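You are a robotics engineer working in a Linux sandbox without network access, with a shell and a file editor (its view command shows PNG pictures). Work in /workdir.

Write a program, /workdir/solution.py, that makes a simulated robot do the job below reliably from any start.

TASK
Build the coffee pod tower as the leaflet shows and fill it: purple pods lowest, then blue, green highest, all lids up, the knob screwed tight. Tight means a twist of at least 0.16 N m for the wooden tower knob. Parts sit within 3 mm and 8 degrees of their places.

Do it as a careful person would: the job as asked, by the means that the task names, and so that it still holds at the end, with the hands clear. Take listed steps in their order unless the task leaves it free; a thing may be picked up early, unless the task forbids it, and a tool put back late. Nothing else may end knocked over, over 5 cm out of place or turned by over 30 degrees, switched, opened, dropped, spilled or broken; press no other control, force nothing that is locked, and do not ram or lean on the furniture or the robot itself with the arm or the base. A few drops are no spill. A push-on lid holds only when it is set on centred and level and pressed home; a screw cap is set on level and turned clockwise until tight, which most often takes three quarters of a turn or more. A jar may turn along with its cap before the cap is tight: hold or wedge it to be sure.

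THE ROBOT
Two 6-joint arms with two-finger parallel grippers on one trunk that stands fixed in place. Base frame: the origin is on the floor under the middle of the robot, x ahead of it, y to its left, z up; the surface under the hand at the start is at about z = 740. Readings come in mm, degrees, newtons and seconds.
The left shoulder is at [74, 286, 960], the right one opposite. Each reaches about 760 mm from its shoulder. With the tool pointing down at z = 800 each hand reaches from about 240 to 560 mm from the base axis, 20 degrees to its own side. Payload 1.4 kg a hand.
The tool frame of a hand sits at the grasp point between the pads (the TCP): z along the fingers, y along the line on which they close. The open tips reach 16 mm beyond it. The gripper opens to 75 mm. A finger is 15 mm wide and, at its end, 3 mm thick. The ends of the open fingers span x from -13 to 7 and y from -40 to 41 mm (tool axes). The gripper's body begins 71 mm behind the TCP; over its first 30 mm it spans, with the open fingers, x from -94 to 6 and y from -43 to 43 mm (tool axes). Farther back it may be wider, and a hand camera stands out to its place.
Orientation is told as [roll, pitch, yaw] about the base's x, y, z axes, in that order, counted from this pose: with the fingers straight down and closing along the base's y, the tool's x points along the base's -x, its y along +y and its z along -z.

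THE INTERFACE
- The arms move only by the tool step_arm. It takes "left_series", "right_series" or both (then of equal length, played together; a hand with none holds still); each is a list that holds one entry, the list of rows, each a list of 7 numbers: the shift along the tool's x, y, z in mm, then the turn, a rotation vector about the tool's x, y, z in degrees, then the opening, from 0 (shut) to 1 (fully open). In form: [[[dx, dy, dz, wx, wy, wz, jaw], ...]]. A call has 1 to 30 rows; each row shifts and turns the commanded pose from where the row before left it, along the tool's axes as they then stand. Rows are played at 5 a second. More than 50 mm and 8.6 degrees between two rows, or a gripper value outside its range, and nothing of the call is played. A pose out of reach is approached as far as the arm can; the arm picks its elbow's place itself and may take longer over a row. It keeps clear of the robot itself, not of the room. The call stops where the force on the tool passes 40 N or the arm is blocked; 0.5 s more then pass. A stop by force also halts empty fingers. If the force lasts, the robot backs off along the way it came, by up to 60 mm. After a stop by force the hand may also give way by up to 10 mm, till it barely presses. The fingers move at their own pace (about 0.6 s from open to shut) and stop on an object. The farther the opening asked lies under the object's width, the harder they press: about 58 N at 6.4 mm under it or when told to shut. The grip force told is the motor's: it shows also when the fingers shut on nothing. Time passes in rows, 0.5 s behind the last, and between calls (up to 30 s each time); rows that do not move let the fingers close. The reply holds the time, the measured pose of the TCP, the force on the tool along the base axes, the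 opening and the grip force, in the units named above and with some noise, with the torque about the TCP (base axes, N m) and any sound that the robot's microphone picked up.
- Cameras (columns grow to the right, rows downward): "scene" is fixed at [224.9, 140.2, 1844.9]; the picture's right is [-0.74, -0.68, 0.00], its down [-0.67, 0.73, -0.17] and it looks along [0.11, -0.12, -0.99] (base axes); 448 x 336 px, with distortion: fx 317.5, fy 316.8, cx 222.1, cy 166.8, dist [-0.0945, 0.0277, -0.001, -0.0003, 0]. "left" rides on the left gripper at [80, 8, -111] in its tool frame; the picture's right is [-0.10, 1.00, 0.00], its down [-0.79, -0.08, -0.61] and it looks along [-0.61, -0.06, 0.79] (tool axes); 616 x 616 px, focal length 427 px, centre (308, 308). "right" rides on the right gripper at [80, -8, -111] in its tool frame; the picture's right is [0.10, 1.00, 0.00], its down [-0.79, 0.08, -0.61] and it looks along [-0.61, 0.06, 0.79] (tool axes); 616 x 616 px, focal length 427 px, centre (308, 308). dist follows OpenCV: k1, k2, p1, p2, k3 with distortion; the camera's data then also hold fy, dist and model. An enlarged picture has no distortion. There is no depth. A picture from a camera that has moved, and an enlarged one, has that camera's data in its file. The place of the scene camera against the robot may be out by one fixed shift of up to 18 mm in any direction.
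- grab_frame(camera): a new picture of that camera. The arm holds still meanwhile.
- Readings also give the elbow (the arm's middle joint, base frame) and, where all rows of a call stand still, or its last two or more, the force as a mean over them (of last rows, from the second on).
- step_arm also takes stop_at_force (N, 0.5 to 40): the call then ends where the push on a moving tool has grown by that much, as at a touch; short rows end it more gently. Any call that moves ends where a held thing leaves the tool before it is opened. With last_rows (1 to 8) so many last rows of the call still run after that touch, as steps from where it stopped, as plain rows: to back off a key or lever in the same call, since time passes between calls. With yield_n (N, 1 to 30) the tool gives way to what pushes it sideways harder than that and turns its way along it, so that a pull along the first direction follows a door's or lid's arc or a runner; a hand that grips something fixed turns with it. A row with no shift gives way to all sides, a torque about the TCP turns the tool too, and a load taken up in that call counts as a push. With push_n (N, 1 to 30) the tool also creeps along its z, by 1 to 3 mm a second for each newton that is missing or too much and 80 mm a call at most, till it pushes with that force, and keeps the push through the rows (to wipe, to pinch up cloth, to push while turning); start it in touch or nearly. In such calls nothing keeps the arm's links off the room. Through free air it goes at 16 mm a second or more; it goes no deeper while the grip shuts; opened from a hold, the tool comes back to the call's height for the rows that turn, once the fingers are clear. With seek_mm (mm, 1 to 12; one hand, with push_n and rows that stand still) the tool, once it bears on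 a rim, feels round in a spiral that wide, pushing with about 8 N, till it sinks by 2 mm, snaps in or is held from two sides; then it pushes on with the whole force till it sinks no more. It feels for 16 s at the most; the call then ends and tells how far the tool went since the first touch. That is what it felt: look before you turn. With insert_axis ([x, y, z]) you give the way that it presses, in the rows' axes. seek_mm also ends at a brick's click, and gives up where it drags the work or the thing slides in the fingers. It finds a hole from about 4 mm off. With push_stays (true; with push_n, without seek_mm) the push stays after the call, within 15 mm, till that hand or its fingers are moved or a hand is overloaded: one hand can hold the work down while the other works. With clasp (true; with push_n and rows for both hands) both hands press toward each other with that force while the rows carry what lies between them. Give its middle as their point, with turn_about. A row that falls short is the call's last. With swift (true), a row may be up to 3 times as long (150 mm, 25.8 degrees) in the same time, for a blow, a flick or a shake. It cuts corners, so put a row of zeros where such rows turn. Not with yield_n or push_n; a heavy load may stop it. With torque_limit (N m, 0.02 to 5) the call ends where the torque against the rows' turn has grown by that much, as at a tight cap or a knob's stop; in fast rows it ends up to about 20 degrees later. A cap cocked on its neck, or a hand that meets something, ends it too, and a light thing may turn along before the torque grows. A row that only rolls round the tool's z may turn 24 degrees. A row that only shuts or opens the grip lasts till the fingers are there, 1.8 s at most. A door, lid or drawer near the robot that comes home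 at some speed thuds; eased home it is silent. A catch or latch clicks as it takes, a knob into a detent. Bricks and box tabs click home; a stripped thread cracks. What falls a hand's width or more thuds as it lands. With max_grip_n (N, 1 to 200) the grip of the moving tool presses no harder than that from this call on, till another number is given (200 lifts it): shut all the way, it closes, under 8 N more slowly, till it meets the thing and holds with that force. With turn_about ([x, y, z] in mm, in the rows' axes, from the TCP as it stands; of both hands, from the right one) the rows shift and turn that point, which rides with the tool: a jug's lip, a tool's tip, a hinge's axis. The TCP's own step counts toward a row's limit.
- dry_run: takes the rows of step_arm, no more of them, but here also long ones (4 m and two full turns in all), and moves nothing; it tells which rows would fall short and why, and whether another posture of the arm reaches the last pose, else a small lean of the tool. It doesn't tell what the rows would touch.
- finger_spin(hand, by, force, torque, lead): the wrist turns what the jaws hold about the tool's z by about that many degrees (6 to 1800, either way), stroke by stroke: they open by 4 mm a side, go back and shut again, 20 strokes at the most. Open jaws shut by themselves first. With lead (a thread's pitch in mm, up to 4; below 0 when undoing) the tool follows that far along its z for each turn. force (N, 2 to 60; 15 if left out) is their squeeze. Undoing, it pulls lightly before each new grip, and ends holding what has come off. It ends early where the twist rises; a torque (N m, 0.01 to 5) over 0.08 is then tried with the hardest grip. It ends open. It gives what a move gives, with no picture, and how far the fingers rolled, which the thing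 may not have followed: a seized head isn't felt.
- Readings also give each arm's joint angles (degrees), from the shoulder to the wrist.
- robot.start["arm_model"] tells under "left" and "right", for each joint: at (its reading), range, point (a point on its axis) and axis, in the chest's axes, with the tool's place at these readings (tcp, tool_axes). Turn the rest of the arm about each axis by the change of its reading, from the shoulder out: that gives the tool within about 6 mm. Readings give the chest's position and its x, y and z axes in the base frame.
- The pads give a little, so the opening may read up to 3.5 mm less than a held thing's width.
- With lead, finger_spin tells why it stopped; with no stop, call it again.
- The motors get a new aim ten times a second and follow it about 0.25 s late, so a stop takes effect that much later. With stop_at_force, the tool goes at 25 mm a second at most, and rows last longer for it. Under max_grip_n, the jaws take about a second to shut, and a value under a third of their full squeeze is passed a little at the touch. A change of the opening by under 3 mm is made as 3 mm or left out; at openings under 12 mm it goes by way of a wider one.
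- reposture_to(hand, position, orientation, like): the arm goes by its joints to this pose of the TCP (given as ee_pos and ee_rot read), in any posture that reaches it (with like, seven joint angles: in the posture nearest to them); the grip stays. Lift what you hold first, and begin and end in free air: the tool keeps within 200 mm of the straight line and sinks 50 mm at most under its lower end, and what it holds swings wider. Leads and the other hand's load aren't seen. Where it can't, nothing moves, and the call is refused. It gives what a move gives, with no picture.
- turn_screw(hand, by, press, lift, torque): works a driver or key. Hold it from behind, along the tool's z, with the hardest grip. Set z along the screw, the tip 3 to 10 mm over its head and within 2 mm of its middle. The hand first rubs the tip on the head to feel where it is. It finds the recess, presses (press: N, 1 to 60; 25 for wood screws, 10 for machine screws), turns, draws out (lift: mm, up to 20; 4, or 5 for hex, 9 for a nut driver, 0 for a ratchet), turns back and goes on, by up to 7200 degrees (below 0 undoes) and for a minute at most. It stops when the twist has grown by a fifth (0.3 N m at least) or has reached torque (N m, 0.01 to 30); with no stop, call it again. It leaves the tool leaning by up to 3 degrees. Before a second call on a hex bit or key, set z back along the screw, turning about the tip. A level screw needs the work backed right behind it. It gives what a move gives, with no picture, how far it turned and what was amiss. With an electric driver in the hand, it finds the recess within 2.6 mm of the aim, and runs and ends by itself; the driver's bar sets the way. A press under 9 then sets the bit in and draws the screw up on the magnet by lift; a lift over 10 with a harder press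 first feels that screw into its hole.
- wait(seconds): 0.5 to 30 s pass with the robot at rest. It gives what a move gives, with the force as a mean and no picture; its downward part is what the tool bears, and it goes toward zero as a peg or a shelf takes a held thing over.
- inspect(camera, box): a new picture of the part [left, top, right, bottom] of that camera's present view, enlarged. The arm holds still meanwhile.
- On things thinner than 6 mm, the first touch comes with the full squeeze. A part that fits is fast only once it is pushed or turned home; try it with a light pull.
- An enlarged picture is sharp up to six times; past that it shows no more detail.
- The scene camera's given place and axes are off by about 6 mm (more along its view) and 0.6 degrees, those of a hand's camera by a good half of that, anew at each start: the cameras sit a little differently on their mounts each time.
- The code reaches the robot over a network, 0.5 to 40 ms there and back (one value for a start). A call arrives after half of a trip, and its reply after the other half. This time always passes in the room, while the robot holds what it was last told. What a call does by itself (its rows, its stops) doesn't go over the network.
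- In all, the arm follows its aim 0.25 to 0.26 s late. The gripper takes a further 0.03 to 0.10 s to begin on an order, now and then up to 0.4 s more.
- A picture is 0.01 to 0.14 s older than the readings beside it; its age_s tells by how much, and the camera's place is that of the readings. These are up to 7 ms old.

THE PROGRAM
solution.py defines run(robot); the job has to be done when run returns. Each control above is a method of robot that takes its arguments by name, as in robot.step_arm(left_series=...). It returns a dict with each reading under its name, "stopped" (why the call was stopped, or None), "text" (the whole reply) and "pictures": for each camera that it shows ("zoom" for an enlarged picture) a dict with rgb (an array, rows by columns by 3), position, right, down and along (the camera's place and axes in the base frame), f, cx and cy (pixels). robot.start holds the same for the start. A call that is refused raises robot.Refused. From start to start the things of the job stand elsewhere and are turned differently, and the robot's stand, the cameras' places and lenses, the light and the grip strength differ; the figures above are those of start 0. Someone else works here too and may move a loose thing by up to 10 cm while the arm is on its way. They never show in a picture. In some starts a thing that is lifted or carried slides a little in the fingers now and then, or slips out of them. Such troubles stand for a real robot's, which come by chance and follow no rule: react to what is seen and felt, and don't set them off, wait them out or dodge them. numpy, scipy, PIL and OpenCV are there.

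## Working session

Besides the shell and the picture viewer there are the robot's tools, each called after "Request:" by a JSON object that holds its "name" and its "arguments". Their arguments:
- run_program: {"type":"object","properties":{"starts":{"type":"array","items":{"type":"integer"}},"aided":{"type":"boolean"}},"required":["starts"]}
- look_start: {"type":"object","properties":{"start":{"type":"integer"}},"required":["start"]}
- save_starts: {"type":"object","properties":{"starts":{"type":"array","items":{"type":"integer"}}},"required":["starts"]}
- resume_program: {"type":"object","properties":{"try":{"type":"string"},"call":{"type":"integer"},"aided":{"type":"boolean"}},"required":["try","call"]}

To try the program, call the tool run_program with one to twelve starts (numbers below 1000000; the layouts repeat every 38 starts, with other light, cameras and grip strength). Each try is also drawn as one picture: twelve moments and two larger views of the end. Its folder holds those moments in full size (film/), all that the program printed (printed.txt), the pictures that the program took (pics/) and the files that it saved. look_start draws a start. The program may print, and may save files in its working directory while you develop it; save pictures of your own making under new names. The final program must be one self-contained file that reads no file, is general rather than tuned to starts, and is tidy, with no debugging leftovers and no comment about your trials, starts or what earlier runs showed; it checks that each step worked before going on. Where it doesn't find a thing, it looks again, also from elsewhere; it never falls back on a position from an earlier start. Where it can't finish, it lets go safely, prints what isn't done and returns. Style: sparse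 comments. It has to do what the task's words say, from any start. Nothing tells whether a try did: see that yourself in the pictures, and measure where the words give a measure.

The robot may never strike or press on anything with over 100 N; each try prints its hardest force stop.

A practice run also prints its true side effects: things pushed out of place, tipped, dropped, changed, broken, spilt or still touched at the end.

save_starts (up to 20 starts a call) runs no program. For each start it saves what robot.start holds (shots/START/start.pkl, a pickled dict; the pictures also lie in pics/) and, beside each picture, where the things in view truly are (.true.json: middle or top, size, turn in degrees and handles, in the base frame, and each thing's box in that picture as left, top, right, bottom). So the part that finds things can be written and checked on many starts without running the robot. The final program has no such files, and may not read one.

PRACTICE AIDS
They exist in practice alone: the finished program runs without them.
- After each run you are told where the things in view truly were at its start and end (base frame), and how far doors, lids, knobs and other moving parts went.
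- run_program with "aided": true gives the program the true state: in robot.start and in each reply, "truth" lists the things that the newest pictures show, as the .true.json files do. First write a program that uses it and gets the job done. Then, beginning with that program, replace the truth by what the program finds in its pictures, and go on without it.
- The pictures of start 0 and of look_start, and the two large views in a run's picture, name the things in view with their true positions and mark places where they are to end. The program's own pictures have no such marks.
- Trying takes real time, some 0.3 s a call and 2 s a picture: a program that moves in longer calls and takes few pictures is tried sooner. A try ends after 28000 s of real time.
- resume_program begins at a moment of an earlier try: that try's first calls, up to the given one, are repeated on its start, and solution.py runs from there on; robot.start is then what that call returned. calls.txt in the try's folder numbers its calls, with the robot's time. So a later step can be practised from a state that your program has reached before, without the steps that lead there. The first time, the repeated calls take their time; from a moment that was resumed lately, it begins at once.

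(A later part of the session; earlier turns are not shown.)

```bash
cd /workdir && sed -n 1,340p src/f_job.py
```

```text
# How a part is held: the height on it, the tool's point there, opening, force, the part's width and the tool's tilts.
Grasp = namedtuple('Grasp', 'height point opening force width tilts')
GRASP = {
    'pod': Grasp(43, (-2, 0, 0), 64, 12, 49.6, (0, -10, -20, -30, -40)),
    'sleeve': Grasp(33, (0, 0, 5), 36, 15, 19.1, (-20, -30, -40)),
    'washer': Grasp(2.5, (1.5, 0, 13), 44, 15, 24.8, (0, -10, -20)),
    'knob': Grasp(21, (1, 0, 4), 54, 30, 33.8, (0, -10, -20, -30)),
    'tier': Grasp(3, (7, 0, 16), 56, 200, 44.2, (-40,)),
}
Plan = namedtuple('Plan', 'cost arm thing hold index')
YAWS = np.arange(-180, 180, 10.)
HOVER, SITE = 50., 410.
# Bearing, radius, twist and tilt of the first pictures, all taken from above the post.
SURVEY = [(-25, 280, 0, 0), (-52, 290, -12, 0), (-48, 400, 25, -18), (-15, 400, -25, -18), (-25, 220, 35, 5),
          (5, 280, 0, 0), (15, 400, 20, -18), (35, 300, -40, 0), (15, 220, 10, 5), (58, 250, 0, 2)]
# Outward and sideways shifts by which a part feels for its hole.
FEEL = [(0, 0), (-2.5, 0), (2.5, 0), (0, 2.2), (0, -2.2), (-4.5, 0)]
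# How a load may have sunk, tipped and turned in the fingers.
SLIPS = [(0, 0, 0), (0, 0, 2.5), (0, 0, -2.5), (4, 0, 0), (0, 6, 0), (0, -6, 0), (8, 0, 0), (0, 13, 0), (0, -13, 0), (4, 8, 0), (4, -8, 0), (13, 0, 0)]
# How far a seated part may seem to be aside, too high and tipped.
SEATED = {'pod': (4, 4, 7), 'sleeve': (8, 8, 7), 'washer': (7, 6, 7), 'knob': (7, 13, 10), 'tier': (0, 0, 0)}
ANGLES = [(-105, 0), (-60, 0), (-45, -30), (0, -40), (45, -30), (0, 20), (60, 0), (105, 0)]


def grips(thing):
    """Sets of stances from which the thing can be taken; within a set it comes to sit alike in the hand."""
    grasp = GRASP[thing.kind]
    if thing.kind == 'tier':
        rings = seats(thing, grasp.height)
        yaws = bearing(thing.p - rings) + np.arange(-45, 46, 15)[:, None]
        return [stances(rings + 2.5 * heading(yaw), grasp.point, yaw, tilt) for yaw in yaws for tilt in grasp.tilts]
    return [stances(thing.point(grasp.height), grasp.point, YAWS, tilt) for tilt in grasp.tilts]


def landings(load, target):
    """Stances that bring the load to the target."""
    tilt = deg(np.arctan2(load.R[0, 2], -load.R[2, 2]))
    if load.kind == 'tier':
        return stances(target.p, load.p, bearing(target.R[:, 0]) - bearing(aim(0, tilt) @ load.R[:, 0]) + np.arange(0, 360, 90), tilt)
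    return stances(target.p, load.p, YAWS, tilt)


class Job:
    def __init__(self, robot):
        self.robot = robot
        self.arms = self.left, self.right = [Planner(robot, name) for name in ('left', 'right')]
        self.loose, self.tower, self.lost = [], [], []
        self.ground = self.site = None
        self.out = list(self.arms)
        self.doubt = self.tight = False
        self.rng = np.random.default_rng(0)

    # What is known

    def foot(self):
        return next((thing for thing in self.tower + self.loose if thing.kind == 'foot'), None)

    def solids(self, but=None):
        solids = [solid for thing in self.tower + self.loose if thing is not but for solid in thing.solids()]
        return solids if self.foot() else solids + [(*AREA.mean(0), 900, TIP - 4)]

    def missing(self):
        return Counter(PARTS) - Counter(str(thing) for thing in self.tower + self.loose + [arm.load for arm in self.arms])

    def top(self):
        """The highest tier, or the foot, with what stands on it."""
        return self.tower[max(k for k, thing in enumerate(self.tower) if thing.kind in ('foot', 'tier')):]

    def threaded(self, thing):
        return bool(self.tower) and apart(thing.p, self.tower[0].p) < 12

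    def places(self, kind):
        """Where the next part of this kind belongs."""
        top, foot = self.top(), self.tower[0]
        if kind == 'pod':
            return [Thing(kind, p) for p in seats(top[0], DISC) if all(apart(p, thing.p) > 20 for thing in top)]
        below = [thing for thing in top if thing.kind != 'pod'][-1]
        return [Thing(kind, at(foot.p, below.p[2] + (16 if below is foot else below.height)), foot.R)]

    def hinders(self, p, thing):
        """Whether the thing at p would be in the way of the foot or of the work at the tower."""
        foot = self.foot()
        way = np.linspace(foot.p, foot.p if self.tower else self.site, 15)
        return apart(p[..., None, :], way).min(-1) < foot.radius + thing.radius + (26 if thing.height > 30 else 6)

    # Moving and looking

    def park(self, arm):
        arm.travel(arm.unpolar([65 * arm.side, 200, 1010, 0, 0]), self.solids())
        self.out.remove(arm)

    def move(self, arm, stance):
        for other in [other for other in self.out if other is not arm]:
            self.park(other)
        self.out = [arm]
        arm.travel(stance, self.solids())

    def look(self, arm, p=None, *wishes):
        """A picture from where the arm is, or of the point p."""
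        if p is not None:
            self.move(arm, arm.viewpoint(p, self.solids(), *wishes))
        arm.play([], rest=1)
        held = [arm.load.set_in(*arm.tool())] if arm.load else []
        return View(arm, self.robot.grab_frame(camera=arm.name)['pictures'][arm.name], self.tower + self.loose + held)

    def explore(self):
        survey = Survey(self.arms)
        for arm in self.arms:
            arm.anchor()
        for arm in self.arms:
            for angle, radius, twist, tilt in SURVEY:
                self.move(arm, arm.unpolar([angle * arm.side, radius, 1000, twist * arm.side, tilt]))
                survey.add(self.look(arm))
        survey.calibrate()
        survey.review()
        survey.calibrate()
        self.loose = survey.things()
        self.search('foot', 'tier')
        self.ground = Ground(survey.views, self.loose)
        Planner.rear = self.ground.back + 25
        for arm in self.arms[::-1]:
            things = sorted((thing for thing in self.loose if thing.kind in ('pod', 'tier')), key=lambda thing: abs(apart(thing.p, arm.base) - 340))
            for k, angles in enumerate(ANGLES):
                view = self.look(arm, things[k % 2].point(20), *angles, 210)
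                survey.add(view)
                self.refresh(view)
        survey.calibrate()
        self.loose = survey.things()
        self.search(*PARTS)

    def fresh(self, view, name, but=None, **where):
        """Things of this name in the view that aren't on the map."""
        found = [thing for thing in view.find(name.split()[-1], **where) if str(thing) == name]
        return [thing for thing in found if not any(thing.same(other) for other in self.tower + self.loose if other is not but)
                and (not self.ground or thing.p[0] < self.ground.back + 40)]

    def refresh(self, view, wanted=None):
        """Follows up the loose things in view that have been moved, and the wanted one to the millimetre."""
        for thing in list(self.loose):
            fitted, seen, share = view.follow(thing, CLOSE[thing.kind])
            if seen > .3 and share > .5:
                if thing is wanted:
                    thing.take_pose(fitted)
            elif seen > .5 or thing is wanted:
                view.things.remove(thing)
                found = self.fresh(view, str(thing), thing, near=thing.p, within=130)
                if found:
                    thing.take_pose(min(found, key=lambda other: apart(other.p, thing.p)))
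                    thing.take_pose(view.follow(thing, CLOSE[thing.kind])[0])
                elif thing is wanted:
                    self.loose.remove(thing)
                    self.lost.append(thing.p)
                    raise Trouble(f'the {thing} is not where it was')
                view.things.append(thing)

    def search(self, *needed):
        """Looks round the places where things were lost, and all over the table for what is needed."""
        grid = [np.array([x, y, 0.]) for k, x in enumerate((330, 530)) for y in np.arange(-400, 700, 175)[::1 - 2 * k]]
        points = [p + d for p in self.lost for d in (0, *70 * heading(np.array([0, 120, 240])))]
        close = len(points)
        self.lost = []
        for k, p in enumerate(points + [p + self.rng.uniform(-50, 50, 3) for p in 2 * grid]):
            if not self.missing() or k >= close and not Counter(needed) - Counter(map(str, self.loose)):
                break
            arm = min(self.arms, key=lambda arm: apart(p, arm.base))
            try:
                view = self.look(arm, at(p, TABLE), self.rng.uniform(-45, 45), 0, 270)
            except Trouble:
                continue
            self.refresh(view)
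            for name, count in self.missing().items():
                self.loose += self.fresh(view, name)[:count]

    def align(self, view):
        """How far the top of the tower seems shifted in this view; None where it doesn't show well."""
        top = self.top()
        fitted = view.fit(top, (3, 3, 1.5, .05, .05, .3), (7, 4, 2))
        seen, share = np.transpose([view.match(thing) for thing in fitted])
        if seen.sum() > .3 and seen @ share > .45 * seen.sum():
            return fitted[-1].p - top[-1].p

    # Planning

    def entry(self, target):
        """How far above the target a part first meets what takes it."""
        return TIP - target.p[2] if self.threaded(target) else 9.

    def landing(self, arm, load, targets):
        """Cost, stance and target of the best way to set the load down."""
        ways = []
        for target in targets:
            # The post ends in the hand before a sleeve is down; from there the sleeve slides.
            short = max(TIP - 96 - target.p[2], 0) if load.kind == 'sleeve' and self.threaded(target) else 0
            options = lifted(landings(load, target), short)
            cost, k = arm.rate(options, self.solids(), GRASP[load.kind].opening, self.entry(target) - short + 22)
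            ways.append((cost, lifted(options[k], -short), target))
        return min(ways, key=lambda way: way[0])

    def plan(self, thing, targets):
        """The best way to bring the thing to one of the targets with one grip."""
        best, opening = Plan(np.inf, None, thing, 0, 0), GRASP[thing.kind].opening
        for arm in self.arms:
            for hold, options in enumerate(grips(thing)):
                p, R = pose(options)
                tips = np.array([p + R @ [x, y * (opening / 2 + 2), 16] for x in (-5, 7) for y in (-1, 0, 1)])
                rim = np.maximum(self.ground.rim(tips), 4 * (tips[..., 2] - TABLE - 13)).min(0)
                cost, k = arm.rate(options, self.solids(thing), opening, self.rise(thing), np.clip(8 - rim, 0, None) / 2)
                if cost < best.cost:
                    cost += self.landing(arm, thing.seen_from(*pose(options[k])), targets)[0]
                    if cost < best.cost:
                        best = Plan(cost, arm, thing, hold, k)
        return best

    def rise(self, thing):
        return max(HOVER, self.entry(thing) + 22)

    def spots(self, thing, arms):
        """Free places for the thing that are handy for these arms, the best first."""
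        points = self.ground.points[::3, ::3].reshape(-1, 3).copy()
        points[:, 2] = self.ground.level(points)
        free = np.min([apart(points, other.p) - other.radius for other in self.loose + self.tower if other is not thing], 0) - thing.radius
        cost = np.clip(45 - free, 0, None) / 15 + np.clip(170 - apart(points, self.site), 0, None) / 25
        for arm in arms:
            cost += np.square((apart(points, arm.base) - 350) / 120)
        good = (self.ground.room(points) > thing.radius + 8) & (free > 14) & ~self.hinders(points, thing) & (apart(points, thing.p) > 40)
        chosen = []
        for p in points[good][np.argsort(cost[good])]:
            if len(chosen) < 12 and all(apart(p, other.p) > 35 for other in chosen):
                chosen.append(Thing(thing.kind, p, turn(2, rad(bearing(thing.R[:, 0]))), thing.colour))
        return chosen

    def relay(self, things, targets=None):
        """A plan and a spot by way of which one of the things can get to the targets."""
        for thing in things:
            for spot in self.spots(thing, self.arms):
                if not targets or self.plan(spot, targets).arm:
                    plan = self.plan(thing, [spot])
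                    if plan.arm:
                        return plan, spot
        raise Trouble(f'there is no way to move the {things[0]}')

    # Handling

    def holds(self, arm):
        if arm.load and arm.opening() < .6 * GRASP[arm.load.kind].width:
            self.lost.append(arm.load.set_in(*arm.tool()).p)
            arm.load = None
            arm.grip(40)
        return bool(arm.load)

    def keeps(self, arm):
        load = arm.load
        if not self.holds(arm):
            raise Trouble(f'the {load} has slipped out')

    def take(self, plan):
        _, arm, thing, hold, index = plan
        grasp, planned = GRASP[thing.kind], thing.p
        arm.grip(grasp.opening, 200)
        if thing.kind == 'tier':
            self.refresh(self.look(arm, thing.point(10), 0, -10, 200), thing)
        if apart(planned, thing.p) < 8:
            self.move(arm, lifted(grips(thing)[hold][index], HOVER))
            arm.trim(1.5, tries=2)
            self.refresh(self.look(arm), thing)
        if apart(planned, thing.p) >= 8:
            raise Trouble(f'the {thing} has been moved')
        p, R = pose(grips(thing)[hold][index])
        arm.go(p + HOVER * UP, R)
        if arm.sink(p, R) > 5:
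            arm.go(p + HOVER * UP, R)
            raise Trouble(f'the fingers met something over the {thing}')
        if abs(arm.grip(0, grasp.force) - grasp.width) > 3:
            arm.grip(grasp.opening)
            arm.go(p + HOVER * UP, R)
            raise Trouble(f'the {thing} is not held properly')
        now, axes = arm.tool()
        arm.load = thing.seen_from(now + axes[:, 1] * ((p - now) @ axes[:, 1]), axes)
        self.loose.remove(thing)
        arm.go(p + self.rise(thing) * UP, R, 14)

    def gauge(self, view):
        """How the load sits in the hand, if the picture shows that."""
        arm, best, least = view.arm, None, .42
        p, R = arm.tool(view.q)
        pads = R @ GRASP[arm.load.kind].point
        for drop, tilt, yaw in SLIPS:
            if least < .68 and (arm.load.kind == 'tier' or not yaw):
                swing = turn(2, rad(yaw)) @ spin(tilt * R[:, 1])
                guess = arm.load.set_in(p + pads - swing @ pads - drop * UP, swing @ R)
                held, _, share = view.follow(guess, (3, 3, 3, 2, 2, 2), [(5, 3, 2), (10, 7, 4, 3, 2)], False)
                if share > least:
                    best, least = held.seen_from(p, R), share + .02
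        return best

    def sight(self, arm, hover, target):
        """How far the post stands from its place, as it shows while the hand moves across it."""
        lines, loads = [], []
        for side in (1, -1, 0):
            options = hover + side * np.arange(80, -1, -10)[:, None] * [*heading(hover[3] + 90), 0, 0]
            stance = options[np.argmax(arm.reach(options) > 3)]
            if lines:
                arm.go(*pose(stance))
            else:
                self.move(arm, stance)
            arm.trim(2, True, 2 - len(lines) % 2)
            self.keeps(arm)
            view = self.look(arm)
            load = self.gauge(view)
            loads += [load] * bool(load)
            view.hide((load or arm.load).set_in(*arm.tool()).skin())
            self.doubt = True
            lines.append(view.post(self.tower[0], target.p[2]))
            self.doubt = False
        if not loads:
            self.doubt = True
            raise Trouble(f'the {arm.load} sits badly in the hand')
        loads = [load for load in loads if norm(load.p - loads[-1].p) < 1.5]
        arm.load = arm.load.moved(np.mean([load.p for load in loads], 0), Rot.from_matrix([load.R for load in loads]).mean().as_matrix())
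        across, offsets = map(np.array, zip(*lines))
        shift = np.linalg.solve(across.T @ across + .005 * np.eye(3), across.T @ offsets)
        if norm(shift) > 12 or np.abs(across @ shift - offsets).max() > 2:
            self.doubt = True
            raise Trouble('the post is not where it was')
        return shift + .6 * across[-1] * (offsets[-1] - across[-1] @ shift)

    def exact(self, arm, hover, target, in_tower):
        """The tool's pose that brings the load to the target, as both show from above it."""
        if in_tower and target.kind in ('tier', 'sleeve'):
            shift = self.sight(arm, hover, target)
        else:
            self.move(arm, hover)
            arm.trim(1.5, True, 3)
            self.keeps(arm)
            view = self.look(arm)
            arm.load = self.gauge(view) or arm.load
            shift = self.align(view) if in_tower else None
        R = arm.tool()[1]
```

```bash
cd /workdir && sed -n 340,670p src/f_job.py
```

```text
        R = arm.tool()[1]
        R = spin(deg(np.cross(R @ arm.load.R[:, 2], target.R[:, 2]))) @ R
        if target.kind == 'tier':
            R = turn(2, rad(wrap(bearing(target.R[:, 0]) - bearing(R @ arm.load.R[:, 0]), 90))) @ R
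        return target.p + (0 if shift is None else shift) - R @ arm.load.p, R

    def enter(self, arm, p, R, depth):
        """Feels round p, where the load meets what takes it, till it goes in; returns where it did."""
        side = at(R[:, 1], 0)
        for k, (out, across) in enumerate(FEEL):
            q = p + out * np.cross(side, UP) + across * side
            arm.go(q + (12 if k else 22) * UP, R)
            arm.sink(q + 4 * UP, R)
            arm.trim()
            if arm.sink(q - (depth + .5) * UP, R, 4, 4) < depth / 2 + .5:
                return q
            arm.go(at(arm.tool(arm.goal)[0], p[2] + 10), R)
        raise Trouble(f'the {arm.load} did not go in')

    def square(self, arm, p, R, taper):
        """Works the tier over the post's taper, keeping each small shift or twist that lets it sink deeper."""
        side = at(R[:, 1], 0)
        moves = cycle([(-1.7, 0, 0), (1.7, 0, 0), (0, 0, 4), (0, 0, -4), (0, 1.4, 0), (0, -1.4, 0)])
        move, best, least = np.zeros(3), np.zeros(3), np.inf
        for k in range(15):
            out, across, twist = best + move
            axes = turn(2, rad(twist)) @ R
            q = p + out * np.cross(side, UP) + across * side + (R - axes) @ arm.load.p
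            if k:
                arm.go(at(q, taper + 13), axes, 8)
            arm.sink(at(q, taper + 4), axes)
            arm.trim(.4)
            left = arm.sink(at(q, taper - 14), axes, 3, 4)
            if left < 3:
                return
            if left < least - .8:
                best, least = best + move, left
                if k:
                    continue
            move = np.array(next(moves))
        raise Trouble('the tier does not go onto the square of the post')

    def lower(self, arm, target, p, R):
        """Brings the load down as far as the hand can."""
        entry, kind = self.entry(target), target.kind
        p = self.enter(arm, p + entry * UP, R, 4.5 if kind == 'knob' else 9) - entry * UP
        if kind == 'tier':
            self.square(arm, p, R, p[2] + entry - 20)
        if kind in ('tier', 'sleeve', 'washer'):
            arm.slide(p[2] - .5 + (kind == 'sleeve') * max(entry - 96, 0), 15)

    def put(self, arm, targets, in_tower=False):
        """Sets the load down at one of the targets, and returns that one."""
        load = arm.load
        cost, stance, target = self.landing(arm, load, targets)
        if np.isinf(cost):
            raise Trouble(f'the {load} cannot be set down')
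        rise = self.entry(target) + 22
        p, R = self.exact(arm, lifted(stance, rise), target, in_tower)
        try:
            if in_tower:
                self.doubt = True
                self.lower(arm, target, p, R)
                self.doubt = False
            else:
                arm.go(p + rise * UP, R)
                arm.sink(p - .5 * UP, R)
            self.keeps(arm)
            arm.load = None
            arm.grip(GRASP[load.kind].opening)
        finally:
            now, axes = arm.tool(arm.goal)
            arm.go(at(now, p[2] + rise), axes)
        return Thing(load.kind, target.p, target.R, load.colour)

    def shelve(self, plan, spot):
        self.take(plan)
        self.loose.append(self.put(plan.arm, [spot]))

    def unload(self):
        for arm in self.arms:
            if self.holds(arm):
                self.loose.append(self.put(arm, self.spots(arm.load.set_in(*arm.tool()), [arm])))

    def confirm(self, arm, target):
        """Looks whether the part sits in its place, and notes where it is."""
        kind = target.kind
        wishes = [None] * (kind in ('pod', 'washer', 'knob')) + [(0, -10, 220), (45, -10, 220), (-45, -10, 220)]
        self.loose.append(target)
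        for wish in wishes:
            view = self.look(arm, target.point(target.height), *wish) if wish else self.look(arm)
            shift = None if kind == 'tier' else self.align(view)
            expected = target.p + (0 if shift is None else shift)
            spread = {'pod': (3, 3, 2, 3, 3, .01), 'tier': (4, 4, 2, .3, .3, 3), 'knob': (2, 2, 5, 3, 3, .01)}.get(kind, (2, 2, 2, .5, .5, .01))
            for dz in np.arange(6 * (kind == 'knob'), self.entry(target), 6):
                fitted, seen, share = view.follow(target.moved(expected + dz * UP), spread)
                if seen > .3 and share > .55:
                    off = fitted.p - expected
                    if kind == 'tier' and abs(off[2]) < 4:
                        self.shift_tower(target, fitted)
                        target.p, target.R = at(fitted.p, target.p[2]), turn(2, rad(bearing(fitted.R[:, 0])))
                    elif (np.abs([norm(off[:2]), off[2], fitted.lean()]) < SEATED[kind]).all():
                        target.p = target.p + at(off, 0) * (kind == 'pod')
                    else:
                        target.p, target.R = target.p + off, fitted.R
                        raise Trouble(f'the {target} sits wrongly')
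                    self.tower.append(self.loose.pop())
                    return
        self.lost.append(self.loose.pop().p)
        raise Trouble(f'the {target} is not in its place')

    # The foot

    def at_post(self, p, twist=0., back=0., tilt=-40.):
        yaw = bearing(p - self.left.base) + twist
        return np.array([*at(p - back * heading(yaw), TIP - 57), yaw, tilt])

    def reach_post(self, foot):
        arm, planned = self.left, foot.p
        arm.grip(44, 200)
        self.move(arm, self.at_post(foot.p, 0, 70, -25))
        self.refresh(self.look(arm), foot)
        if apart(planned, foot.p) > 8:
            raise Trouble('the foot has been moved')
        arm.go(*pose(self.at_post(foot.p, 0, 30)), 12)
        arm.trim(2, True, 3)
        arm.go(*pose(self.at_post(foot.p)), 12)
        arm.trim(.8)

    def leave_post(self, p):
        self.left.grip(44)
        self.left.go(*pose(self.at_post(p)), 12)
        self.left.go(*pose(self.at_post(p, 0, 70, -25)), 14)

    def carry_foot(self, foot):
        """Takes the foot by its post and sets it down where both arms can work at it."""
        arm = self.left
        self.reach_post(foot)
        try:
            if not POST - 1.5 < arm.grip(0, 200) < 1.5 * POST:
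                raise Trouble('the post is not between the fingers')
            start = pose(self.at_post(foot.p))
            arm.go(start[0] + 35 * UP, start[1], 8)
            arm.trim(4, True, 4)
            for p in np.linspace(foot.p, self.site, int(apart(foot.p, self.site) / 45) + 2)[1:]:
                arm.steer(*arm.tool(arm.goal), .5)
                arm.go(*pose(lifted(self.at_post(p), 35)), 10)
            arm.trim(2, True, 3)
            lag = arm.lag
            for part in np.linspace(.8, 0, 5):
                arm.lag = lag * min(2 * part, 1)
                arm.go(*pose(lifted(self.at_post(self.site), max(70 * part - 35, 0))), 3)
        finally:
            foot.p = at(arm.tool()[0], TABLE)
            self.leave_post(foot.p)

    def feel_post(self, foot):
        """Tells by the post's width in four directions how its faces are turned."""
        arm, yaws, widths = self.left, [], []
        self.reach_post(foot)
        for twist in (-33, -11, 11, 33):
            arm.go(*pose(self.at_post(foot.p, twist)), 14)
            arm.trim(.8)
            widths.append(arm.grip(0, 15))
            yaws.append(bearing(arm.tool()[1][:, 1]))
            arm.grip(30)
        self.leave_post(foot.p)
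        angles = np.arange(0, 90, .25)
        misses = POST * np.abs(heading(np.array(yaws) - angles[:, None])).sum(-1) - widths
        best = misses.std(1).argmin()
        if np.abs(misses[best]).max() > 1.2:
            raise Trouble('the post does not feel square')
        foot.R = turn(2, rad(angles[best]))

    def choose_site(self):
        points = self.ground.points.reshape(-1, 3)
        room = self.ground.room(points)
        good = (self.ground.outside(points) > 0) & (room > 82) & (apart(points, self.left.base) > 300)
        if not good.any():
            raise Trouble('there is no room for the tower')
        self.site = at(points[good][np.argmin(np.abs(points[good, 0] - SITE) - self.ground.rim(points[good]))], TABLE)

    # The steps

    def set_foot(self):
        self.unload()
        self.search('foot')
        foot = self.foot()
        if not foot:
            raise Trouble('the foot is not to be found')
        self.refresh(self.look(self.left, foot.point(10), 0, -10, 260), foot)
        strays = [thing for thing in self.loose if thing is not foot and self.hinders(thing.p, thing)]
        if strays:
            self.shelve(*self.relay(strays))
        elif apart(foot.p, self.site) > 14:
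            self.carry_foot(foot)
        else:
            self.feel_post(foot)
            self.refresh(self.look(self.left), foot)
            foot.p = self.site = at(foot.p, TABLE)
            self.loose.remove(foot)
            self.tower.append(foot)

    def add(self, name):
        targets = self.places(name.split()[-1])
        arm = next((arm for arm in self.arms if self.holds(arm)), None)
        if not arm or str(arm.load) != name or np.isinf(self.landing(arm, arm.load, targets)[0]):
            self.unload()
            self.search(name)
            things = [thing for thing in self.loose if str(thing) == name]
            if not things:
                raise Trouble(f'no {name} is to be found')
            things = [thing for thing in things if thing.p[2] > TABLE + 12] or things
            plan = min((self.plan(thing, targets) for thing in things), key=lambda plan: plan.cost + apart(plan.thing.p, self.site) / 150)
            if not plan.arm:
                return self.shelve(*self.relay(sorted(things, key=lambda thing: apart(thing.p, self.site)), targets))
            self.take(plan)
            arm = plan.arm
        self.confirm(arm, self.put(arm, targets, True))

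    def tighten(self):
        """Turns the knob clockwise, stroke by stroke, till it is down and twice withstands the twist."""
        arm, knob = self.left, self.tower[-1]
        twists = np.linspace(60, -60, 31)
        arcs = [stances(knob.point(23), (1, 0, 0), bearing(knob.p - arm.base) + twists, tilt) for tilt in (-10, -15, -20, -25)]
        reach = arm.reach(lifted(np.array(arcs), 12))
        k = np.argmax((reach > 4).sum(1))
        arc = arcs[k][reach[k] > 4]
        arm.grip(50, 200)
        self.move(arm, lifted(arc[0], 32))
        height, stops = 7., 0
        for _ in range(45):
            arm.trim(1)
            view = self.look(arm)
            self.tower.pop()
            shift = self.align(view)
            self.tower.append(knob)
            shift = np.zeros(3) if shift is None else shift
            fitted, _, share = view.follow(knob.moved(knob.p + shift + height * UP), (1, 1, 2, 1, 1, .01))
            if share > .5:
                height = np.clip(fitted.p[2] - knob.p[2] - shift[2], 0, 9)
            if stops >= 2 and height < 2.5:
                arm.go(*pose(lifted(arc[0], 32)))
                self.tight = True
                return
            way = arc + [*shift + (height - 4) * UP, 0, 0]
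            arm.sink(*pose(way[0]))
            arm.trim()
            if abs(arm.grip(0, 200) - GRASP['knob'].width) > 3:
                arm.grip(50)
                raise Trouble('the knob is not between the fingers')
            try:
                arm.play(arm.solve(*pose(lifted(way[1:], -1))), torque_limit=.25)
                stops = 0
            except Trouble:
                stops += 1
            arm.grip(50)
            done = np.abs(wrap(way[:, 3] - arm.stance()[3])).argmin()
            arm.play(arm.solve(*pose(lifted(way[:done + 1:2][::-1], 4))))
        raise Trouble('the knob does not get tight')

    def locate(self):
        """Finds the tower again where it may have been pushed."""
        self.unload()
        top = self.top()
        if top[0].kind == 'foot':
            self.loose, self.tower, self.doubt = self.loose + self.tower, [], False
            return
        for wishes in ((0, -10, 240), (40, -10, 290), (-40, -10, 350)):
            view = self.look(self.left, top[0].point(20), *wishes)
            view.things, best, least = [], None, .5
            for p in [top[0].p] + view.spot('disc', top[0].p[2], top[0].p, 130)[:2]:
                for yaw in (0, 10, -10, 20, -20, 30, -30, 40, -40):
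                    if least < .7:
                        group = [thing.seen_from(top[0].p, np.eye(3)).set_in(p, turn(2, rad(yaw))) for thing in top]
                        view.things = view.fit(group, (5, 5, .5, .05, .05, 5), (9, 5, 3, 2))
                        seen, share = np.transpose([view.match(thing) for thing in view.things])
                        if seen @ share > least * seen.sum():
                            best, least = view.things[0], seen @ share / seen.sum()
            if best:
                return self.shift_tower(top[0], best)
        raise Trouble('the tower is not to be found')

    def shift_tower(self, part, fitted):
        """Moves the whole tower on the map so that this part of it stands as fitted."""
        p, R = at(part.p, 0), turn(2, rad(wrap(bearing(fitted.R[:, 0]) - bearing(part.R[:, 0]), 90)))
        for thing in self.tower:
            thing.take_pose(thing.seen_from(p, np.eye(3)).set_in(at(fitted.p, 0), R))
        self.site, self.doubt = self.tower[0].p, False

    def step(self):
        if not self.tower:
            self.set_foot()
        elif self.doubt:
            self.locate()
        elif len(self.tower) < len(PARTS):
            self.add(PARTS[len(self.tower)])
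        else:
            self.tighten()

    def build(self):
        height = attempts = 0
        while not self.tight:
            try:
                self.step()
            except (Trouble, self.robot.Refused) as trouble:
                print(f'Trying again: {trouble}')
            attempts += 1
            if len(self.tower) > height:
                height, attempts, self.left.shunned, self.right.shunned = len(self.tower), 0, [], []
            if attempts > 20:
                raise Trouble('it failed too often')
        for arm in list(self.out):
            self.park(arm)

    def work(self):
        self.explore()
        self.choose_site()
        self.build()


def run(robot):
    job = Job(robot)
    try:
        job.work()
    except (Trouble, robot.Refused) as trouble:
        print(f'Not finished ({trouble})')
```

```bash
cd /workdir && cat src/dbg.py src/state.py src/e11.py; cat res.py vw.py mk.sh; cat t24.py; cat t25.py
```

```text
import pickle, traceback, time
np.set_printoptions(precision=1, suppress=True, linewidth=200)
NAMES = {'pod tower foot': 'foot', 'black tier': 'tier', 'chrome sleeve': 'sleeve'}
class Spy:
    def __init__(s, r): s.r = r; s.start = r.start; s.Refused = r.Refused; s.n = 0; s.f = open('spy.txt', 'w'); s.truth = []; s.pic = None; s.t = 0
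    def note(s, *a):
        s.f.write('## ' + ' '.join(map(str, a)) + '\n'); s.f.flush()
    def __getattr__(s, name):
        def call(**k):
            o = getattr(s.r, name)(**k); s.n += 1; h = 'right' if 'right_series' in k or k.get('hand') == 'right' else 'left'
            rows = k.get(h + '_series', [[]])[0]
            if name == 'grab_frame': s.truth = o.get('truth', []); s.pic = o['pictures'][k['camera']]
            t = f"{s.n} {name} {h[0]} rows {len(rows)} {np.sum(rows,0)[:6] if rows else ''} jaw {rows[-1][6] if rows else 0:.2f} { {a:b for a,b in k.items() if 'series' not in a} or '' }"
            if h + '_ee_pos' in o and name != 'grab_frame':
                s.t = o['time']; a = JOB[0].arms[h == 'right'] if JOB else None
                t += f" t {o['time']} F {o[h+'_force']} T {o[h+'_ft_torque'][2]} open {o[h+'_opening']} {o[h+'_gripper_force']} "
                if a:
                    keep = a.reply; a.reply = o; p, R = a.tool(); a.reply = keep; t += f"p {p} "
                t += str([l for l in o['text'].split('\n') if not l.startswith(('left_', 'right_', 'left joints allow', 'right joints allow', 'chest', 'time', 'stops so'))] or '')
            s.f.write(t + '\n'); s.f.flush(); return o
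        return call
JOB, LOG = [], []
def tup(t): return (t.kind, t.p.copy(), t.R.copy(), t.colour)
def show(x):
    if isinstance(x, Thing): return f'<{x} {x.p} lean {x.lean():.1f} yaw {bearing(x.R[:,0]):.1f}>'
    if isinstance(x, Plan): return f'plan({x.cost:.1f} {x.arm and x.arm.name} {show(x.thing)} {x.arm and x.arm.polar(grips(x.thing)[x.hold][x.index])})'
    if isinstance(x, Arm): return x.name
    if isinstance(x, View): return 'view'
    if isinstance(x, (list, tuple)): return '(' + ', '.join(show(y) for y in x[:6]) + ')'
    if isinstance(x, np.ndarray) and x.shape == (3, 3): return 'R'
    if isinstance(x, (float, np.floating)): return f'{x:.2f}'
    return str(x)
def trace(cls, name, enter=True):
    f = getattr(cls, name)
    def g(self, *a, **k):
        spy = JOB[0].robot
        if enter: spy.note('>', name, show(a))
        try: r = f(self, *a, **k)
        except Exception as e: spy.note('!', name, repr(e)); raise
        if r is not None: spy.note('<', name, show(r))
        return r
    setattr(cls, name, g)
for n in ('take', 'put', 'confirm', 'search', 'carry_foot', 'feel_post', 'add', 'tighten', 'exact', 'lower', 'relay', 'sight', 'enter', 'locate', 'gauge', 'square'): trace(Job, n)
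trace(Job, 'align', False); trace(Arm, 'sink'); trace(Arm, 'slide'); trace(View, 'post', False)
_look = Job.look
def look(self, arm, *a):
    v = _look(self, arm, *a); spy = self.robot; k = len(LOG)
    LOG.append(dict(n=spy.n, arm=arm.name, q=v.q, opening=v.opening, x=arm.x.copy(), fitted=arm.fitted, mount=arm.mount, base=arm.base, f=spy.pic['f'], truth=spy.truth,
                    things=[tup(t) for t in v.things], tower=len(self.tower), held=bool(arm.load), fits=[]))
    v.log = LOG[-1]; cv2.imwrite(f'v{k:03d}.png', spy.pic['rgb'][..., ::-1]); spy.note('view', k, arm.polar(arm.stance())); return v
Job.look = look
_follow = View.follow
def follow(self, thing, *a):
    r = _follow(self, thing, *a)
    if r[1] > 0 and hasattr(self, 'log') and self.log is LOG[-1]:
        self.log['fits'].append((tup(thing), tup(r[0]), r[1], r[2]))
        if JOB[0].site is not None and (norm(thing.point(thing.height / 2) - self.arm.tool(self.q)[0]) < 75 or thing.p[2] > TABLE + 10 or thing.kind == 'foot' or r[1] > .5 > r[2]):
            JOB[0].robot.note('   follow', show(r[0]), 'moved', r[0].p - thing.p, f'seen {r[1]:.2f} share {r[2]:.2f}')
    return r
View.follow = follow
_step = Job.step
def step(self):
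    state = dict(n=self.robot.n, step=len(self.tower), loose=[tup(t) for t in self.loose], tower=[tup(t) for t in self.tower], site=self.site, ground={k: v for k, v in self.ground.__dict__.items() if k != 'points'}, rear=Planner.rear,
                 out=[a.name for a in self.out], arms=[{k: v for k, v in a.__dict__.items() if k not in ('robot', 'reply', 'load')} for a in self.arms], loads=[a.load and tup(a.load) for a in self.arms],
                 doubt=self.doubt, lost=list(self.lost))
    STATES.append(pickle.loads(pickle.dumps(state))); self.robot.note('STATE', len(STATES) - 1, 'tower', state['step'], 'call', self.robot.n, 't', self.robot.t, 'cpu', round(time.process_time()))
    try: return _step(self)
    except Exception as e:
        print(f'[state {len(STATES) - 1} tower {len(self.tower)} call {self.robot.n} view {len(LOG)}]', end=' '); TROUBLES.append(1)
        if len(TROUBLES) > CAP: print(e); raise RuntimeError('debug cap')
        raise
TROUBLES, CAP = [], 8
Job.step = step
STATES = []
_run = run
_init = Job.__init__
def init(self, robot):
    _init(self, robot); JOB[:] = [self]
Job.__init__ = init
def run(robot):
    spy = Spy(robot); TROUBLES.clear(); LOG.clear(); STATES.clear(); JOB.clear()
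    try: _run(spy)
    except Exception: print(traceback.format_exc()[-900:])
    finally:
        pickle.dump((LOG, STATES), open('log.pkl', 'wb')); print('calls', spy.n, 'views', len(LOG), 'time', spy.t, 'cpu', round(time.process_time()), 'tower', len(JOB[0].tower))

def restore(self, robot, state):
    JOB[:] = [self]; self.robot = robot; self.arms = []
    for d in state['arms']:
        a = Planner.__new__(Planner); a.__dict__.update(d); a.robot, a.reply, a.load = robot, robot.start, None; self.arms.append(a)
    self.left, self.right = self.arms
    self.loose, self.tower, self.lost = [Thing(*t) for t in state['loose']], [Thing(*t) for t in state['tower']], []
    self.site, Planner.rear, self.tries, self.rng = state['site'], state['rear'], 0, np.random.default_rng(0)
    self.ground = Ground.__new__(Ground); self.ground.__dict__.update(state['ground']); self.out = [a for a in self.arms if a.name in state['out']]
    g = self.ground; n = np.int32((AREA[1] - AREA[0]) / 4)[::-1]
    g.points = at(AREA[0], TABLE + 2) + 4 * np.stack([*np.indices(n)[::-1], np.zeros(n)], -1)
    robot.n = state['n']
    self.doubt, self.tight, self.lost = state.get('doubt', False), False, state.get('lost', [])
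    for a, l in zip(self.arms, state.get('loads', [None, None])): a.load = l and Thing(*l)
def resume(self): self.build()
import base64, zlib
STATE = pickle.loads(zlib.decompress(base64.b64decode(b'eJydmHk81Nv/x8caXykkXLKVLHXTYqkrnM+1tJgbyShEmjHDGMaMMSO0GIpmuqPQJynau1qFNnS7zkhFyK6i2+JSKWVJirJ8PzNT39t93DJ+v/PH5zMf7/M57+d5v8/rnM8bV35fhxZO3Lai5gKZCBTPEshHsSlMFI8TKIQzGFEUNAA1NxfIh0UwSKhAK4JDZ8ZaBgYxWBRLOiecHUpksYixqGByIIsSxIiIYrM4QWx0LypQEPdEBZMiyJIue7Ehk1BnGRK6E12DmuNl8HJJKFVZoEBmxzIpoldkg5egfJ7EKieQsUfd3d3dxrAmvuBxbJTEd9bptV9tX/08DvExJu1Rtt+O3Jn5lmS+ZCeCYmaqElVF5IWq+j8feLlklDqd77yi7+b0GMGnHlCgdqQv5vUCcO9wudncp0dhvHOWXSbXA7KyckNmjvaAX4mdFdlN+2BkSNue6MdHwRNuR1tbyz6gy9h8Km+oB4j8uLOxaMkxGWT0Gx6TxP50tD+kNZr0xCFBz9UOyFJ8hdUNmxPpdtI5SWhDTcdYD+Bdbr9ystUL9rH30Hyd2GCOF62qN9UL5Mxe5dSH2VmW1N/S9OkAr9Nm3bSMDZtPHoTT1elwt+IM3ZYxCadAIYRFoURgP82pxt9HbSUQa9U74xE9g1G5ukYboeL5OuWVEwgp0wNv8glz9VjlTc/AIS+4N+fKvS3uAbAqtt70bIYXuHVzUuIIZs+YVWmk3eEBwxNf3gzwCgC5Y+xLxg0e4Jjpo5xPX1DlSeEciohUIM8OpbDGieyihoOei9kJSH3pLc67lhikeRprreoEImu/Q/2+8UgP4NNDrUnaWZBu8ONwlJMVtDo53cRFOwv43n5VaYjZd7kSFrYlr4OD9vkVOiU24O0D8xUW5HWgdcsqODL29woYL6Ta1Y0AVd2MrHNZqhOSHyx83B0WetBROqNtXpntO8wHZTm/OS8cASaNj5e/MQuDydN2IjAHgXtPKluIQjZqr7A96wciVH3fFVU4Owxczr2I6usTAfVjSmfPl5AqMjksZjhFWvodL/LiWeuiEXWG/mEnvyBk5LDHphxz6awWKTHvxjBfh1KPvWu8pQu9PpjebDluBuhlWi4VOF1w3tQs8TWmqKntJE5rZirwcGfEHmgxg/fv/GDfkpkKlZhqW0R2sR97KZAZmgdNAk6zkeUaPwVlpAcLCQVXQs0cpENe/YmUJIKcYVQ66Y9BB6ChbHQp0B2BiU8GBgz1HaHqqVkVXZg9nVnoqN0eCV3PjO5GHRCQnRG5ntAeCbar+ZR0jX0N6fh9SK5Ho8cZ/Rhka9zGtPkpMUhkg5KJJZAO2Xy8+ReCXhZIVSIfM8BWoCN3EdNB3xcU7AkmGo30wLPzpqTnYHb79jyNguKVsKC10OG2Ch52yl/ZUV/mA0/nN7YPT3Bl+v9UK//agIvkTIt/TbzlieT+fOJepa10xrtsP+PLmI8TZu9g2hwiaCt4tMzqLy68uW3f44oDRGjwVL6+FrPjfn3an+gdB4UXXhxRfsgFnRZFxvdD4sA+t+6glC+BtJQCGVpWnIPjxSCc7Izz8IQXsktnuyB4AjvS1IGhxH7MCTk4nZzDXQlsHnAL+3eFYTtR4eai/Ssh18jyzChmb3X1PMYtcwNInCb+ED8M4i08CFtb3ODv/vGs/i+QPlIgaeX3TK7WJSKPGl3UugwJQie3KyPpE4AsKSnXFkGsXIGYzf6LAOsudkcJntjDE4bpRs2dBNDYSqH1YvbYyvcrlO/SQf9pV9KlNHuwMksn0KaGDpmj3K6+iUL6TxnWSzbdjMTpjtYND9oIXy4x14i2lw659DJzaQjmJFpm997Sy97wQXnbge40HnTkLT2CtyQAUBdvDUV7f89wQXN1PMw4/MHfeD8P8GjFRvB6PDj51OGRxT8gx9HNda1B11U+CUjpcN6BwKoERL3Jv8DARjrkzbx5Prtm7wdNnVl1LzDdZNVfXW7d5QQsfjwypRPTjYHRa1oGZt/vpETOMrCGc23fnHcctIb7DNnypXlOkBK0JGVsgrqp+WFw+UuXBIQ9cqq8w4Qp9Dnd8Zv+QumMGg3JlT6Yj6jmHUXk9YGAW/1WTyGVDyI/+KT31PjDVhvvTl/MHnZbbkVOEh8malzIlsnmw1ZlitORWD7oK+y5Wfz1LilQjAqnUKIp45yQbg8WGM8hcpHm+mc9tVkUYf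52GfanxdJZ11yUbRGdLofUzlM17H4GO0/gXAciA6HszLIVqqSfYf/DS/ZDmL3tvs4hpg8ZtkTXnmOHB4LGjqp9qX5ksC4r8tzABOO545SJwdJ+DhLeUCbQ3GYn/BGJ32g7AfWELLpuLlJPnEvl9coXAFhO1h3MXUAAx9qmvb3eBqB6YOgZUU6begy7NthYwS28+YPLFhJgAN9OwWOuFShV+8Vz9Ot9SCAfzGCwx4mmzJ/6zz5mJyC0ZE0BnkFF+tbwzurNkE66IHh0l8gTn+mbLcA+f5Q2HtY8U+kKevH+7nfaPMCBEpxQZE/mXEutWIqAlLsHCi7VuMIYWRV3P1sEFi0IXv6P1Vn7fUa2xdaTn8YSEMXzZU4nR8hCRDOMpzKBaNY70qpF3zTdq1/GyLV4Qb1AZ/+WyW7wdahgL7HJC1yNDY8UnSxrdI9PflKyFsredpj8VtcNGKoe92u6thbY/md49cgEGW+EJnYQiImIzSvvxrOWjogyH1gpToBR00kjSORjAd4gZV2DL2hVXRNXk64NZz3rSFrf4AttbO6QRfYi19o9IXwFWLCHRmDv1gbzT5RywrIVQJL3xpGJqrzaIXj1CchB+OXtQ9sfMIW5WWAmtJLOuLtwqGGHKNd/OVuf/dUF6I9u+aHOPBnOlqXSyBvtYX/gilcXMBWXLumbm+aXDohaOyZVzUsG752PGKj5psPwjZoE69GvV6XiJmIUddzv4NS48lmpV6KROwGX1fMckhAd0KCrOoF4Fh5nIqJ1l3l5Mqum0hDc0Xuo9WyqN1y3bO0ipNsQKmQW1YjiVV1dtPh2lx1cWxgYkzfVG+juG3OldNuBaJ629ujf8aQIFNiMTRhpAIrVjqHs8TYmcan5NBoR37k0yd1IgixQDGExOBFkVFSKKrCxmjFKVHv+ezBZyWBq4pePbpUMgnMXfnvesnhZybyNJP16geSO4+L+0XrF80n+Bvw3/SHbvhPnv/3tyhvYL8RyavCIP1flSRr8fAdf/i7xh4UvmMWIwDYgRWxnDyKGE1lYMUzV+Gc5TNX6dzHsrCQmqWMhaDLWC6ugiEFhKG2tDA5H88Uun+1LdkjsHIE8i4IN/q8OuKTPA8gxOGxxFsMpwWyUKJAnsujiHIgyIh9BpFNQGhV7T+Qparw0B4va81XIwQNYK2Uh4ufRFEmasTVCpnyDAkuAmEIm5hsja0lGzm/dvGwmSe490FxmeiRMeBP6O8gzM11egNMzm6/NHB0AXopGVk46r2C7Z5kjTlUGMZFrts9X0kJ4NJneVfpDQK2PML/FeAzqJj5xWj37AuxNyHQ6uesNnHFKd4VJZh6wuP4sdmcLDml+8cfFqHn9cB75vcVUhiLym51GDh0UwIxzSrROeikoPl1ZcXvOQWBytFmFOqkWUKZ8OrxjoAr61pD0rKivwOsXFl2Lrw19Lm2jKBHjHTCXHtzMV26ORhYun7KMoENGLsyZu8V7wy6pQr7Q/e5ujFYdVrO8Go5/3w0PLU59tjI/E7xaX+rRNdgNNd+3ZG/RqgMZqEns+ddUaF9isE6HFwq9W25wa3Iz4XBs6HkU+0ySLESBfAiDGP4NTEUJ5oKqOSUULYNGGPVH2GM392bgWqhrFun2EOwPbnXYovYSlpLiLLtMI8FMnYrU9Q8+z12Bjml6vMlLtgQvJAh6bsg7ZYTIzuPdTnq8/jtq/nvyTfXmB3v/KoIzu8oCby18Cd0WDo9s29wOaVfo8lYtWAngMNdzpPgSXJLuH+jtcwHirKc9UuQsgDf21rM09rZDu2ecyIzVLz+rUCBHI25Cl4NeyVoUyIUTQ8YJBe7/2CT7W3Aom00hozzBpCgqJyIC+xmAcjBt0cJFolJghYZQ2SiNjj1Il5b4XsISfi0tGlukqX8LC4qFRYv55sBflFXM980IcP8ITFYL8m2fvIQfG5QOqdzoBY3Py7XU21WE7PA15v7FLdDs2Z9TC/XewKYtVyeR/vwAGl56VuFmDMGnp0ITapTkEZeksOLZs0rghlXK5ptrOmCG9UJhxNpcENDQGLqpX1No+/C98v2V90FRZ5RHXoE6snFKp++qkMNwelUeIQHfBi7PuWdkR4kF9xpaZ+TfqwalenuWbaD+DofwPmfs/F6AbGMdATp/QJw3Wvy4sVrFNNCblL8ROfrmiZHRrq3CocEmR7Pte6TqaqGTlvxS41ZIGmrkj1m/Adk7D91Y/XMq3Hp3xZiz6RswmKHoipq0Aj9Tt50fL+YC04zgnF/oF8DktCJb5/ZE8B+hi+WPfV90RUv5JuSXpfSC15t7rvAtHDrzNk+OXgTvfXTynu9YC8a2xU1qr7wKf6lwUVrI4AK1eqHb3oeoZN7ouPPWeiRT+3wlAXGYtsYujmQoPO33uxKaIl1SrxPTbM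86FAMrzVSVTZikkELPDepx7XDg+clN0x/0gD/9B1gyA5eAWtWics/OCwCnNq11hqkmPO5378PO9HZ4dPW1DBnPL5KiHccg/6co2olxo/D/ERTtLDYkj3YOu2I6ooj+X00ki88rd3fsiczgkNgoHzvNGFGiY41j+V/DIok6')))
Job.__init__ = lambda self, robot: restore(self, robot, STATE)
Job.work = resume

def drops(self):
    rng = np.random.default_rng(1); done = []; places = []
    for name, h, dt in (('purple pod', 60, 0), ('blue pod', 150, 0), ('green pod', 240, 0), ('purple pod', 120, 45), ('green pod', 200, 40), ('sleeve', 100, 0), ('sleeve', 230, 0), ('knob', 200, 0), ('washer', 200, 0), ('tier', 150, 0)):
        try:
            things = [t for t in self.loose if str(t) == name]
            plan, spot = self.relay(sorted(things, key=lambda t: t.p[0]))
            self.take(plan); arm = plan.arm
            cost, stance, target = self.landing(arm, arm.load, [spot])
            s = lifted(stance, h); s[4] += dt * (1 if s[4] < -15 else -1)
            self.move(arm, s)
            p, R = pose(s); v = 12 * heading(rng.uniform(0, 360))
            arm.go(p - 2 * v, R); arm.jaw = 1.
            arm.go(p + 2 * v, R, 13)
            self.robot.note('DROP', name, spot.p, h)
            arm.load = None; arm.play([], rest=5)
            self.look(arm, spot.p, 0, 0, 270)
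            self.loose.append(Thing('pod', spot.p) if name != 'tier' else spot); places.append(spot.p)
            print(name, h, spot.p, [(t['centre'], t['tilt']) for t in self.robot.truth if name.split()[-1] in t['name'] and (t['tilt'] > 2 or apart(t['centre'], spot.p) < 50)])
        except Trouble as e: print(name, e)
    for p in places:
        for w in (-40, 40):
            try: self.look(min(self.arms, key=lambda a: apart(p, a.base)), p, w, 0, 200)
            except Trouble as e: print(e)
Job.work = drops
"""python res.py RUN STATE [extra files]: builds solution.py that resumes from this state."""
import pickle,sys,glob,base64,subprocess,zlib,os
run=glob.glob(f'/workdir/runs/{sys.argv[1]}*')[0]
st=pickle.load(open(run+'/states.pkl','rb'))[int(sys.argv[2])] if os.path.exists(run+'/states.pkl') else pickle.load(open(run+'/log.pkl','rb'))[1][int(sys.argv[2])]
st['ground']={k:v for k,v in st['ground'].items() if k!='points'}
if os.environ.get('NEWCAL'):
    X=pickle.load(open('view/cal.pkl','rb'))[0]
    for a in st['arms']: a['x']=X[a['name']]
open('src/state.py','w').write(f"import base64, zlib\nSTATE = pickle.loads(zlib.decompress(base64.b64decode({base64.b64encode(zlib.compress(pickle.dumps(st)))!r})))\nJob.__init__ = lambda self, robot: restore(self, robot, STATE)\nJob.work = resume\n")
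subprocess.run(['./mk.sh','src/dbg.py','src/state.py',*sys.argv[3:]]); print(os.path.basename(run),'call',st['n'],st['step'])
from off import *
def views(run):
    run=glob.glob(f'/workdir/runs/{run}*')[0]; LOG,ST=pickle.load(open(run+'/log.pkl','rb'))
    def get(k):
        l=LOG[k]; a=Planner.__new__(Planner); a.x=l['x']; a.mount=l['mount']; a.base=l['base']; a.side=np.sign(a.base[1]); a.fitted=l['fitted']; a.name=l['arm']; a.joints=lambda:l['q']; a.opening=lambda:l['opening']
        v=View(a,dict(rgb=cv2.imread(f'{run}/v{k:03d}.png')[...,::-1],f=l['f'],cx=308,cy=308),[Thing(*t) for t in l['things']]); v.log=l; return v
    return get,LOG,ST
def job(run,k):
    """An offline Job at a saved state; arms move in thought only."""
    import re
    d=glob.glob(f'/workdir/runs/{run}*')[0]; st=pickle.load(open(d+'/log.pkl','rb'))[1][k]; J=Job.__new__(Job); J.arms=[]
    for dd in st['arms']:
        a=Planner.__new__(Planner); a.__dict__.update(dd); a.load=None; a.reply={a.name+'_opening':75*a.jaw}; J.arms.append(a)
    J.left,J.right=J.arms; J.loose,J.tower,J.lost=[Thing(*t) for t in st['loose']],[Thing(*t) for t in st['tower']],[]
    J.site,Planner.rear,J.rng=st['site'],st['rear'],np.random.default_rng(0); J.ground=g=Ground.__new__(Ground); g.__dict__.update(st['ground']); J.out=[a for a in J.arms if a.name in st['out']]
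    n=np.int32((AREA[1]-AREA[0])/4)[::-1]; g.points=at(AREA[0],TABLE+2)+4*np.stack([*np.indices(n)[::-1],np.zeros(n)],-1)
    for a,l in zip(J.arms,st['loads']): a.load=l and Thing(*l)
    return J
if __name__=='__main__':
    get,LOG,ST=views(sys.argv[1]); ims=[]; ks=list(map(int,sys.argv[2:])); sc=1.5 if len(ks)<=4 else 1
    for k in ks:
        v=get(k); F=v.log['fits']
        im=draw(v,[Thing(*f[1]) for f in F[-25:] if f[3]>.5],sc,col=(0,255,0)); draw(v,[Thing(*f[1]) for f in F[-25:] if f[3]<=.5],sc,im=im); ims.append(im)
    mont(ims,'/workdir/view/m.png',2 if len(ks)<=4 else 3,1,labels=ks)
#!/bin/bash
cd /workdir; cat src/a_kin.py src/b_arm.py src/c_plan.py src/d_see.py src/e_map.py src/f_job.py "$@" > solution.py; python -m py_compile solution.py
from vw import *
def level(J,things):
    P=J.ground.points.reshape(-1,3).copy(); P[:,2]=J.ground.level(P)
    for t in things:
        for x,y,r,top in t.solids():
            if r>12: P[:,2]=np.maximum(P[:,2],top*(apart(P,[x,y])<r))
    return P
FALLEN=(5,5,4,10,10,10)
def test(run,k,name,true,ims):
    v=get(k); v.things=[t for t in v.things if apart(t.p,true)>30 and not (run.startswith('029') and t.kind=='pod' and not t.colour)]
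    t0=time.time(); G=v.tumbled(name,level(J,v.things)); t1=time.time(); R=[]
    for g,s in G:
        f,seen,share=v.follow(g,FALLEN,[(9,6,4,3,2)]); R.append((share,seen,s,f))
    print(run,k,name,f'{t1-t0:.1f}s',' | '.join(f"{'*' if apart(f.middle(),true)<25 else ''}{s:.2f} sh{share:.2f} l{f.lean():.0f}" for share,seen,s,f in R))
    im=draw(v,[r[3] for r in R if r[0]<=.5],1); draw(v,[r[3] for r in R if r[0]>.5],1,im=im,col=(0,255,0)); ims.append(im)
if __name__=='__main__':
    ims=[]
    get,LOG,ST=views('028_start6'); J=job('028_start6',10)
    for k in (65,68,70,132,151,152): test('028',k,'sleeve',[436,76],ims)
    get,LOG,ST=views('029_start6')
    for k in (3,15,17): test('029',k,'blue pod',[372,-115],ims)
    for k in (14,15,16): test('029',k,'knob',[330,33],ims)
    mont(ims,'/workdir/view/m.png',3,1)
from vw import *
get,LOG,ST=views('029_start6'); ims=[]
V=[get(14),get(15)]
for v in V: v.things=[]
D=[]
for run,kk in (('028_start5',(126,132)),('028_start2',(133,)),('028_start3',(125,))):
    g2,L,_=views(run)
    for k in kk:
        v=g2(k); D.append((v,v.things[-1]))
    n=0
    for k,l in enumerate(L):
        F=[f for f in l['fits'] if f[1][0]=='knob' and f[2]>.9 and f[3]>.6 and not l['held'] and norm(f[1][1]-g2(k).p)<230]
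        if F and n<2 and (F[0][1][1][2]<760 or k%9==0): D.append((g2(k),Thing(*F[0][1]))); n+=1
for prof in ([(15.6, 11), (16.75, 13.8), (17.25, 23), (13.75, 30)],[(9,5),(17, 14), (17, 24), (13.6, 30)],[(9,5),(16.8, 13), (17.2, 23.5), (13.7, 30)],[(9,4.5),(16.8, 12.5), (17.2, 23.5), (13.7, 30)]):
    SHAPE['knob']=[(9,0)]+prof; R=[]
    for yaw in range(-170,-100,20):
      for dx in (-4,0,4):
        g=Thing('knob',0*UP).laid(np.array([321.+dx,33,744]),turn(2,rad(yaw))@turn(1,rad(85)))
        f,=V[0].fit([g],(5,5,3,10,10,10),(11,7,4,3,2),V[1:]); R.append((np.mean([v.match(f,False)[1] for v in V]),f))
    s,f=max(R,key=lambda r:r[0]); print(s,f.middle(),f.lean(),bearing(f.R[:,2]))
    print('   ',[round(float(v.follow(t,(3,3,3,2,2,2),[(5,3,2),(10,7,4,3,2)],False)[2]),2) for v,t in D])
    for v in V:
        u=v.project(f.middle()); im=draw(v,[f],4,col=(0,255,0)); im=np.uint8(255*(im/255.)**.7); ims.append(cv2.getRectSubPix(im,(450,450),tuple(map(float,u*4))))
mont(ims,'/workdir/view/m.png',4,1)
```

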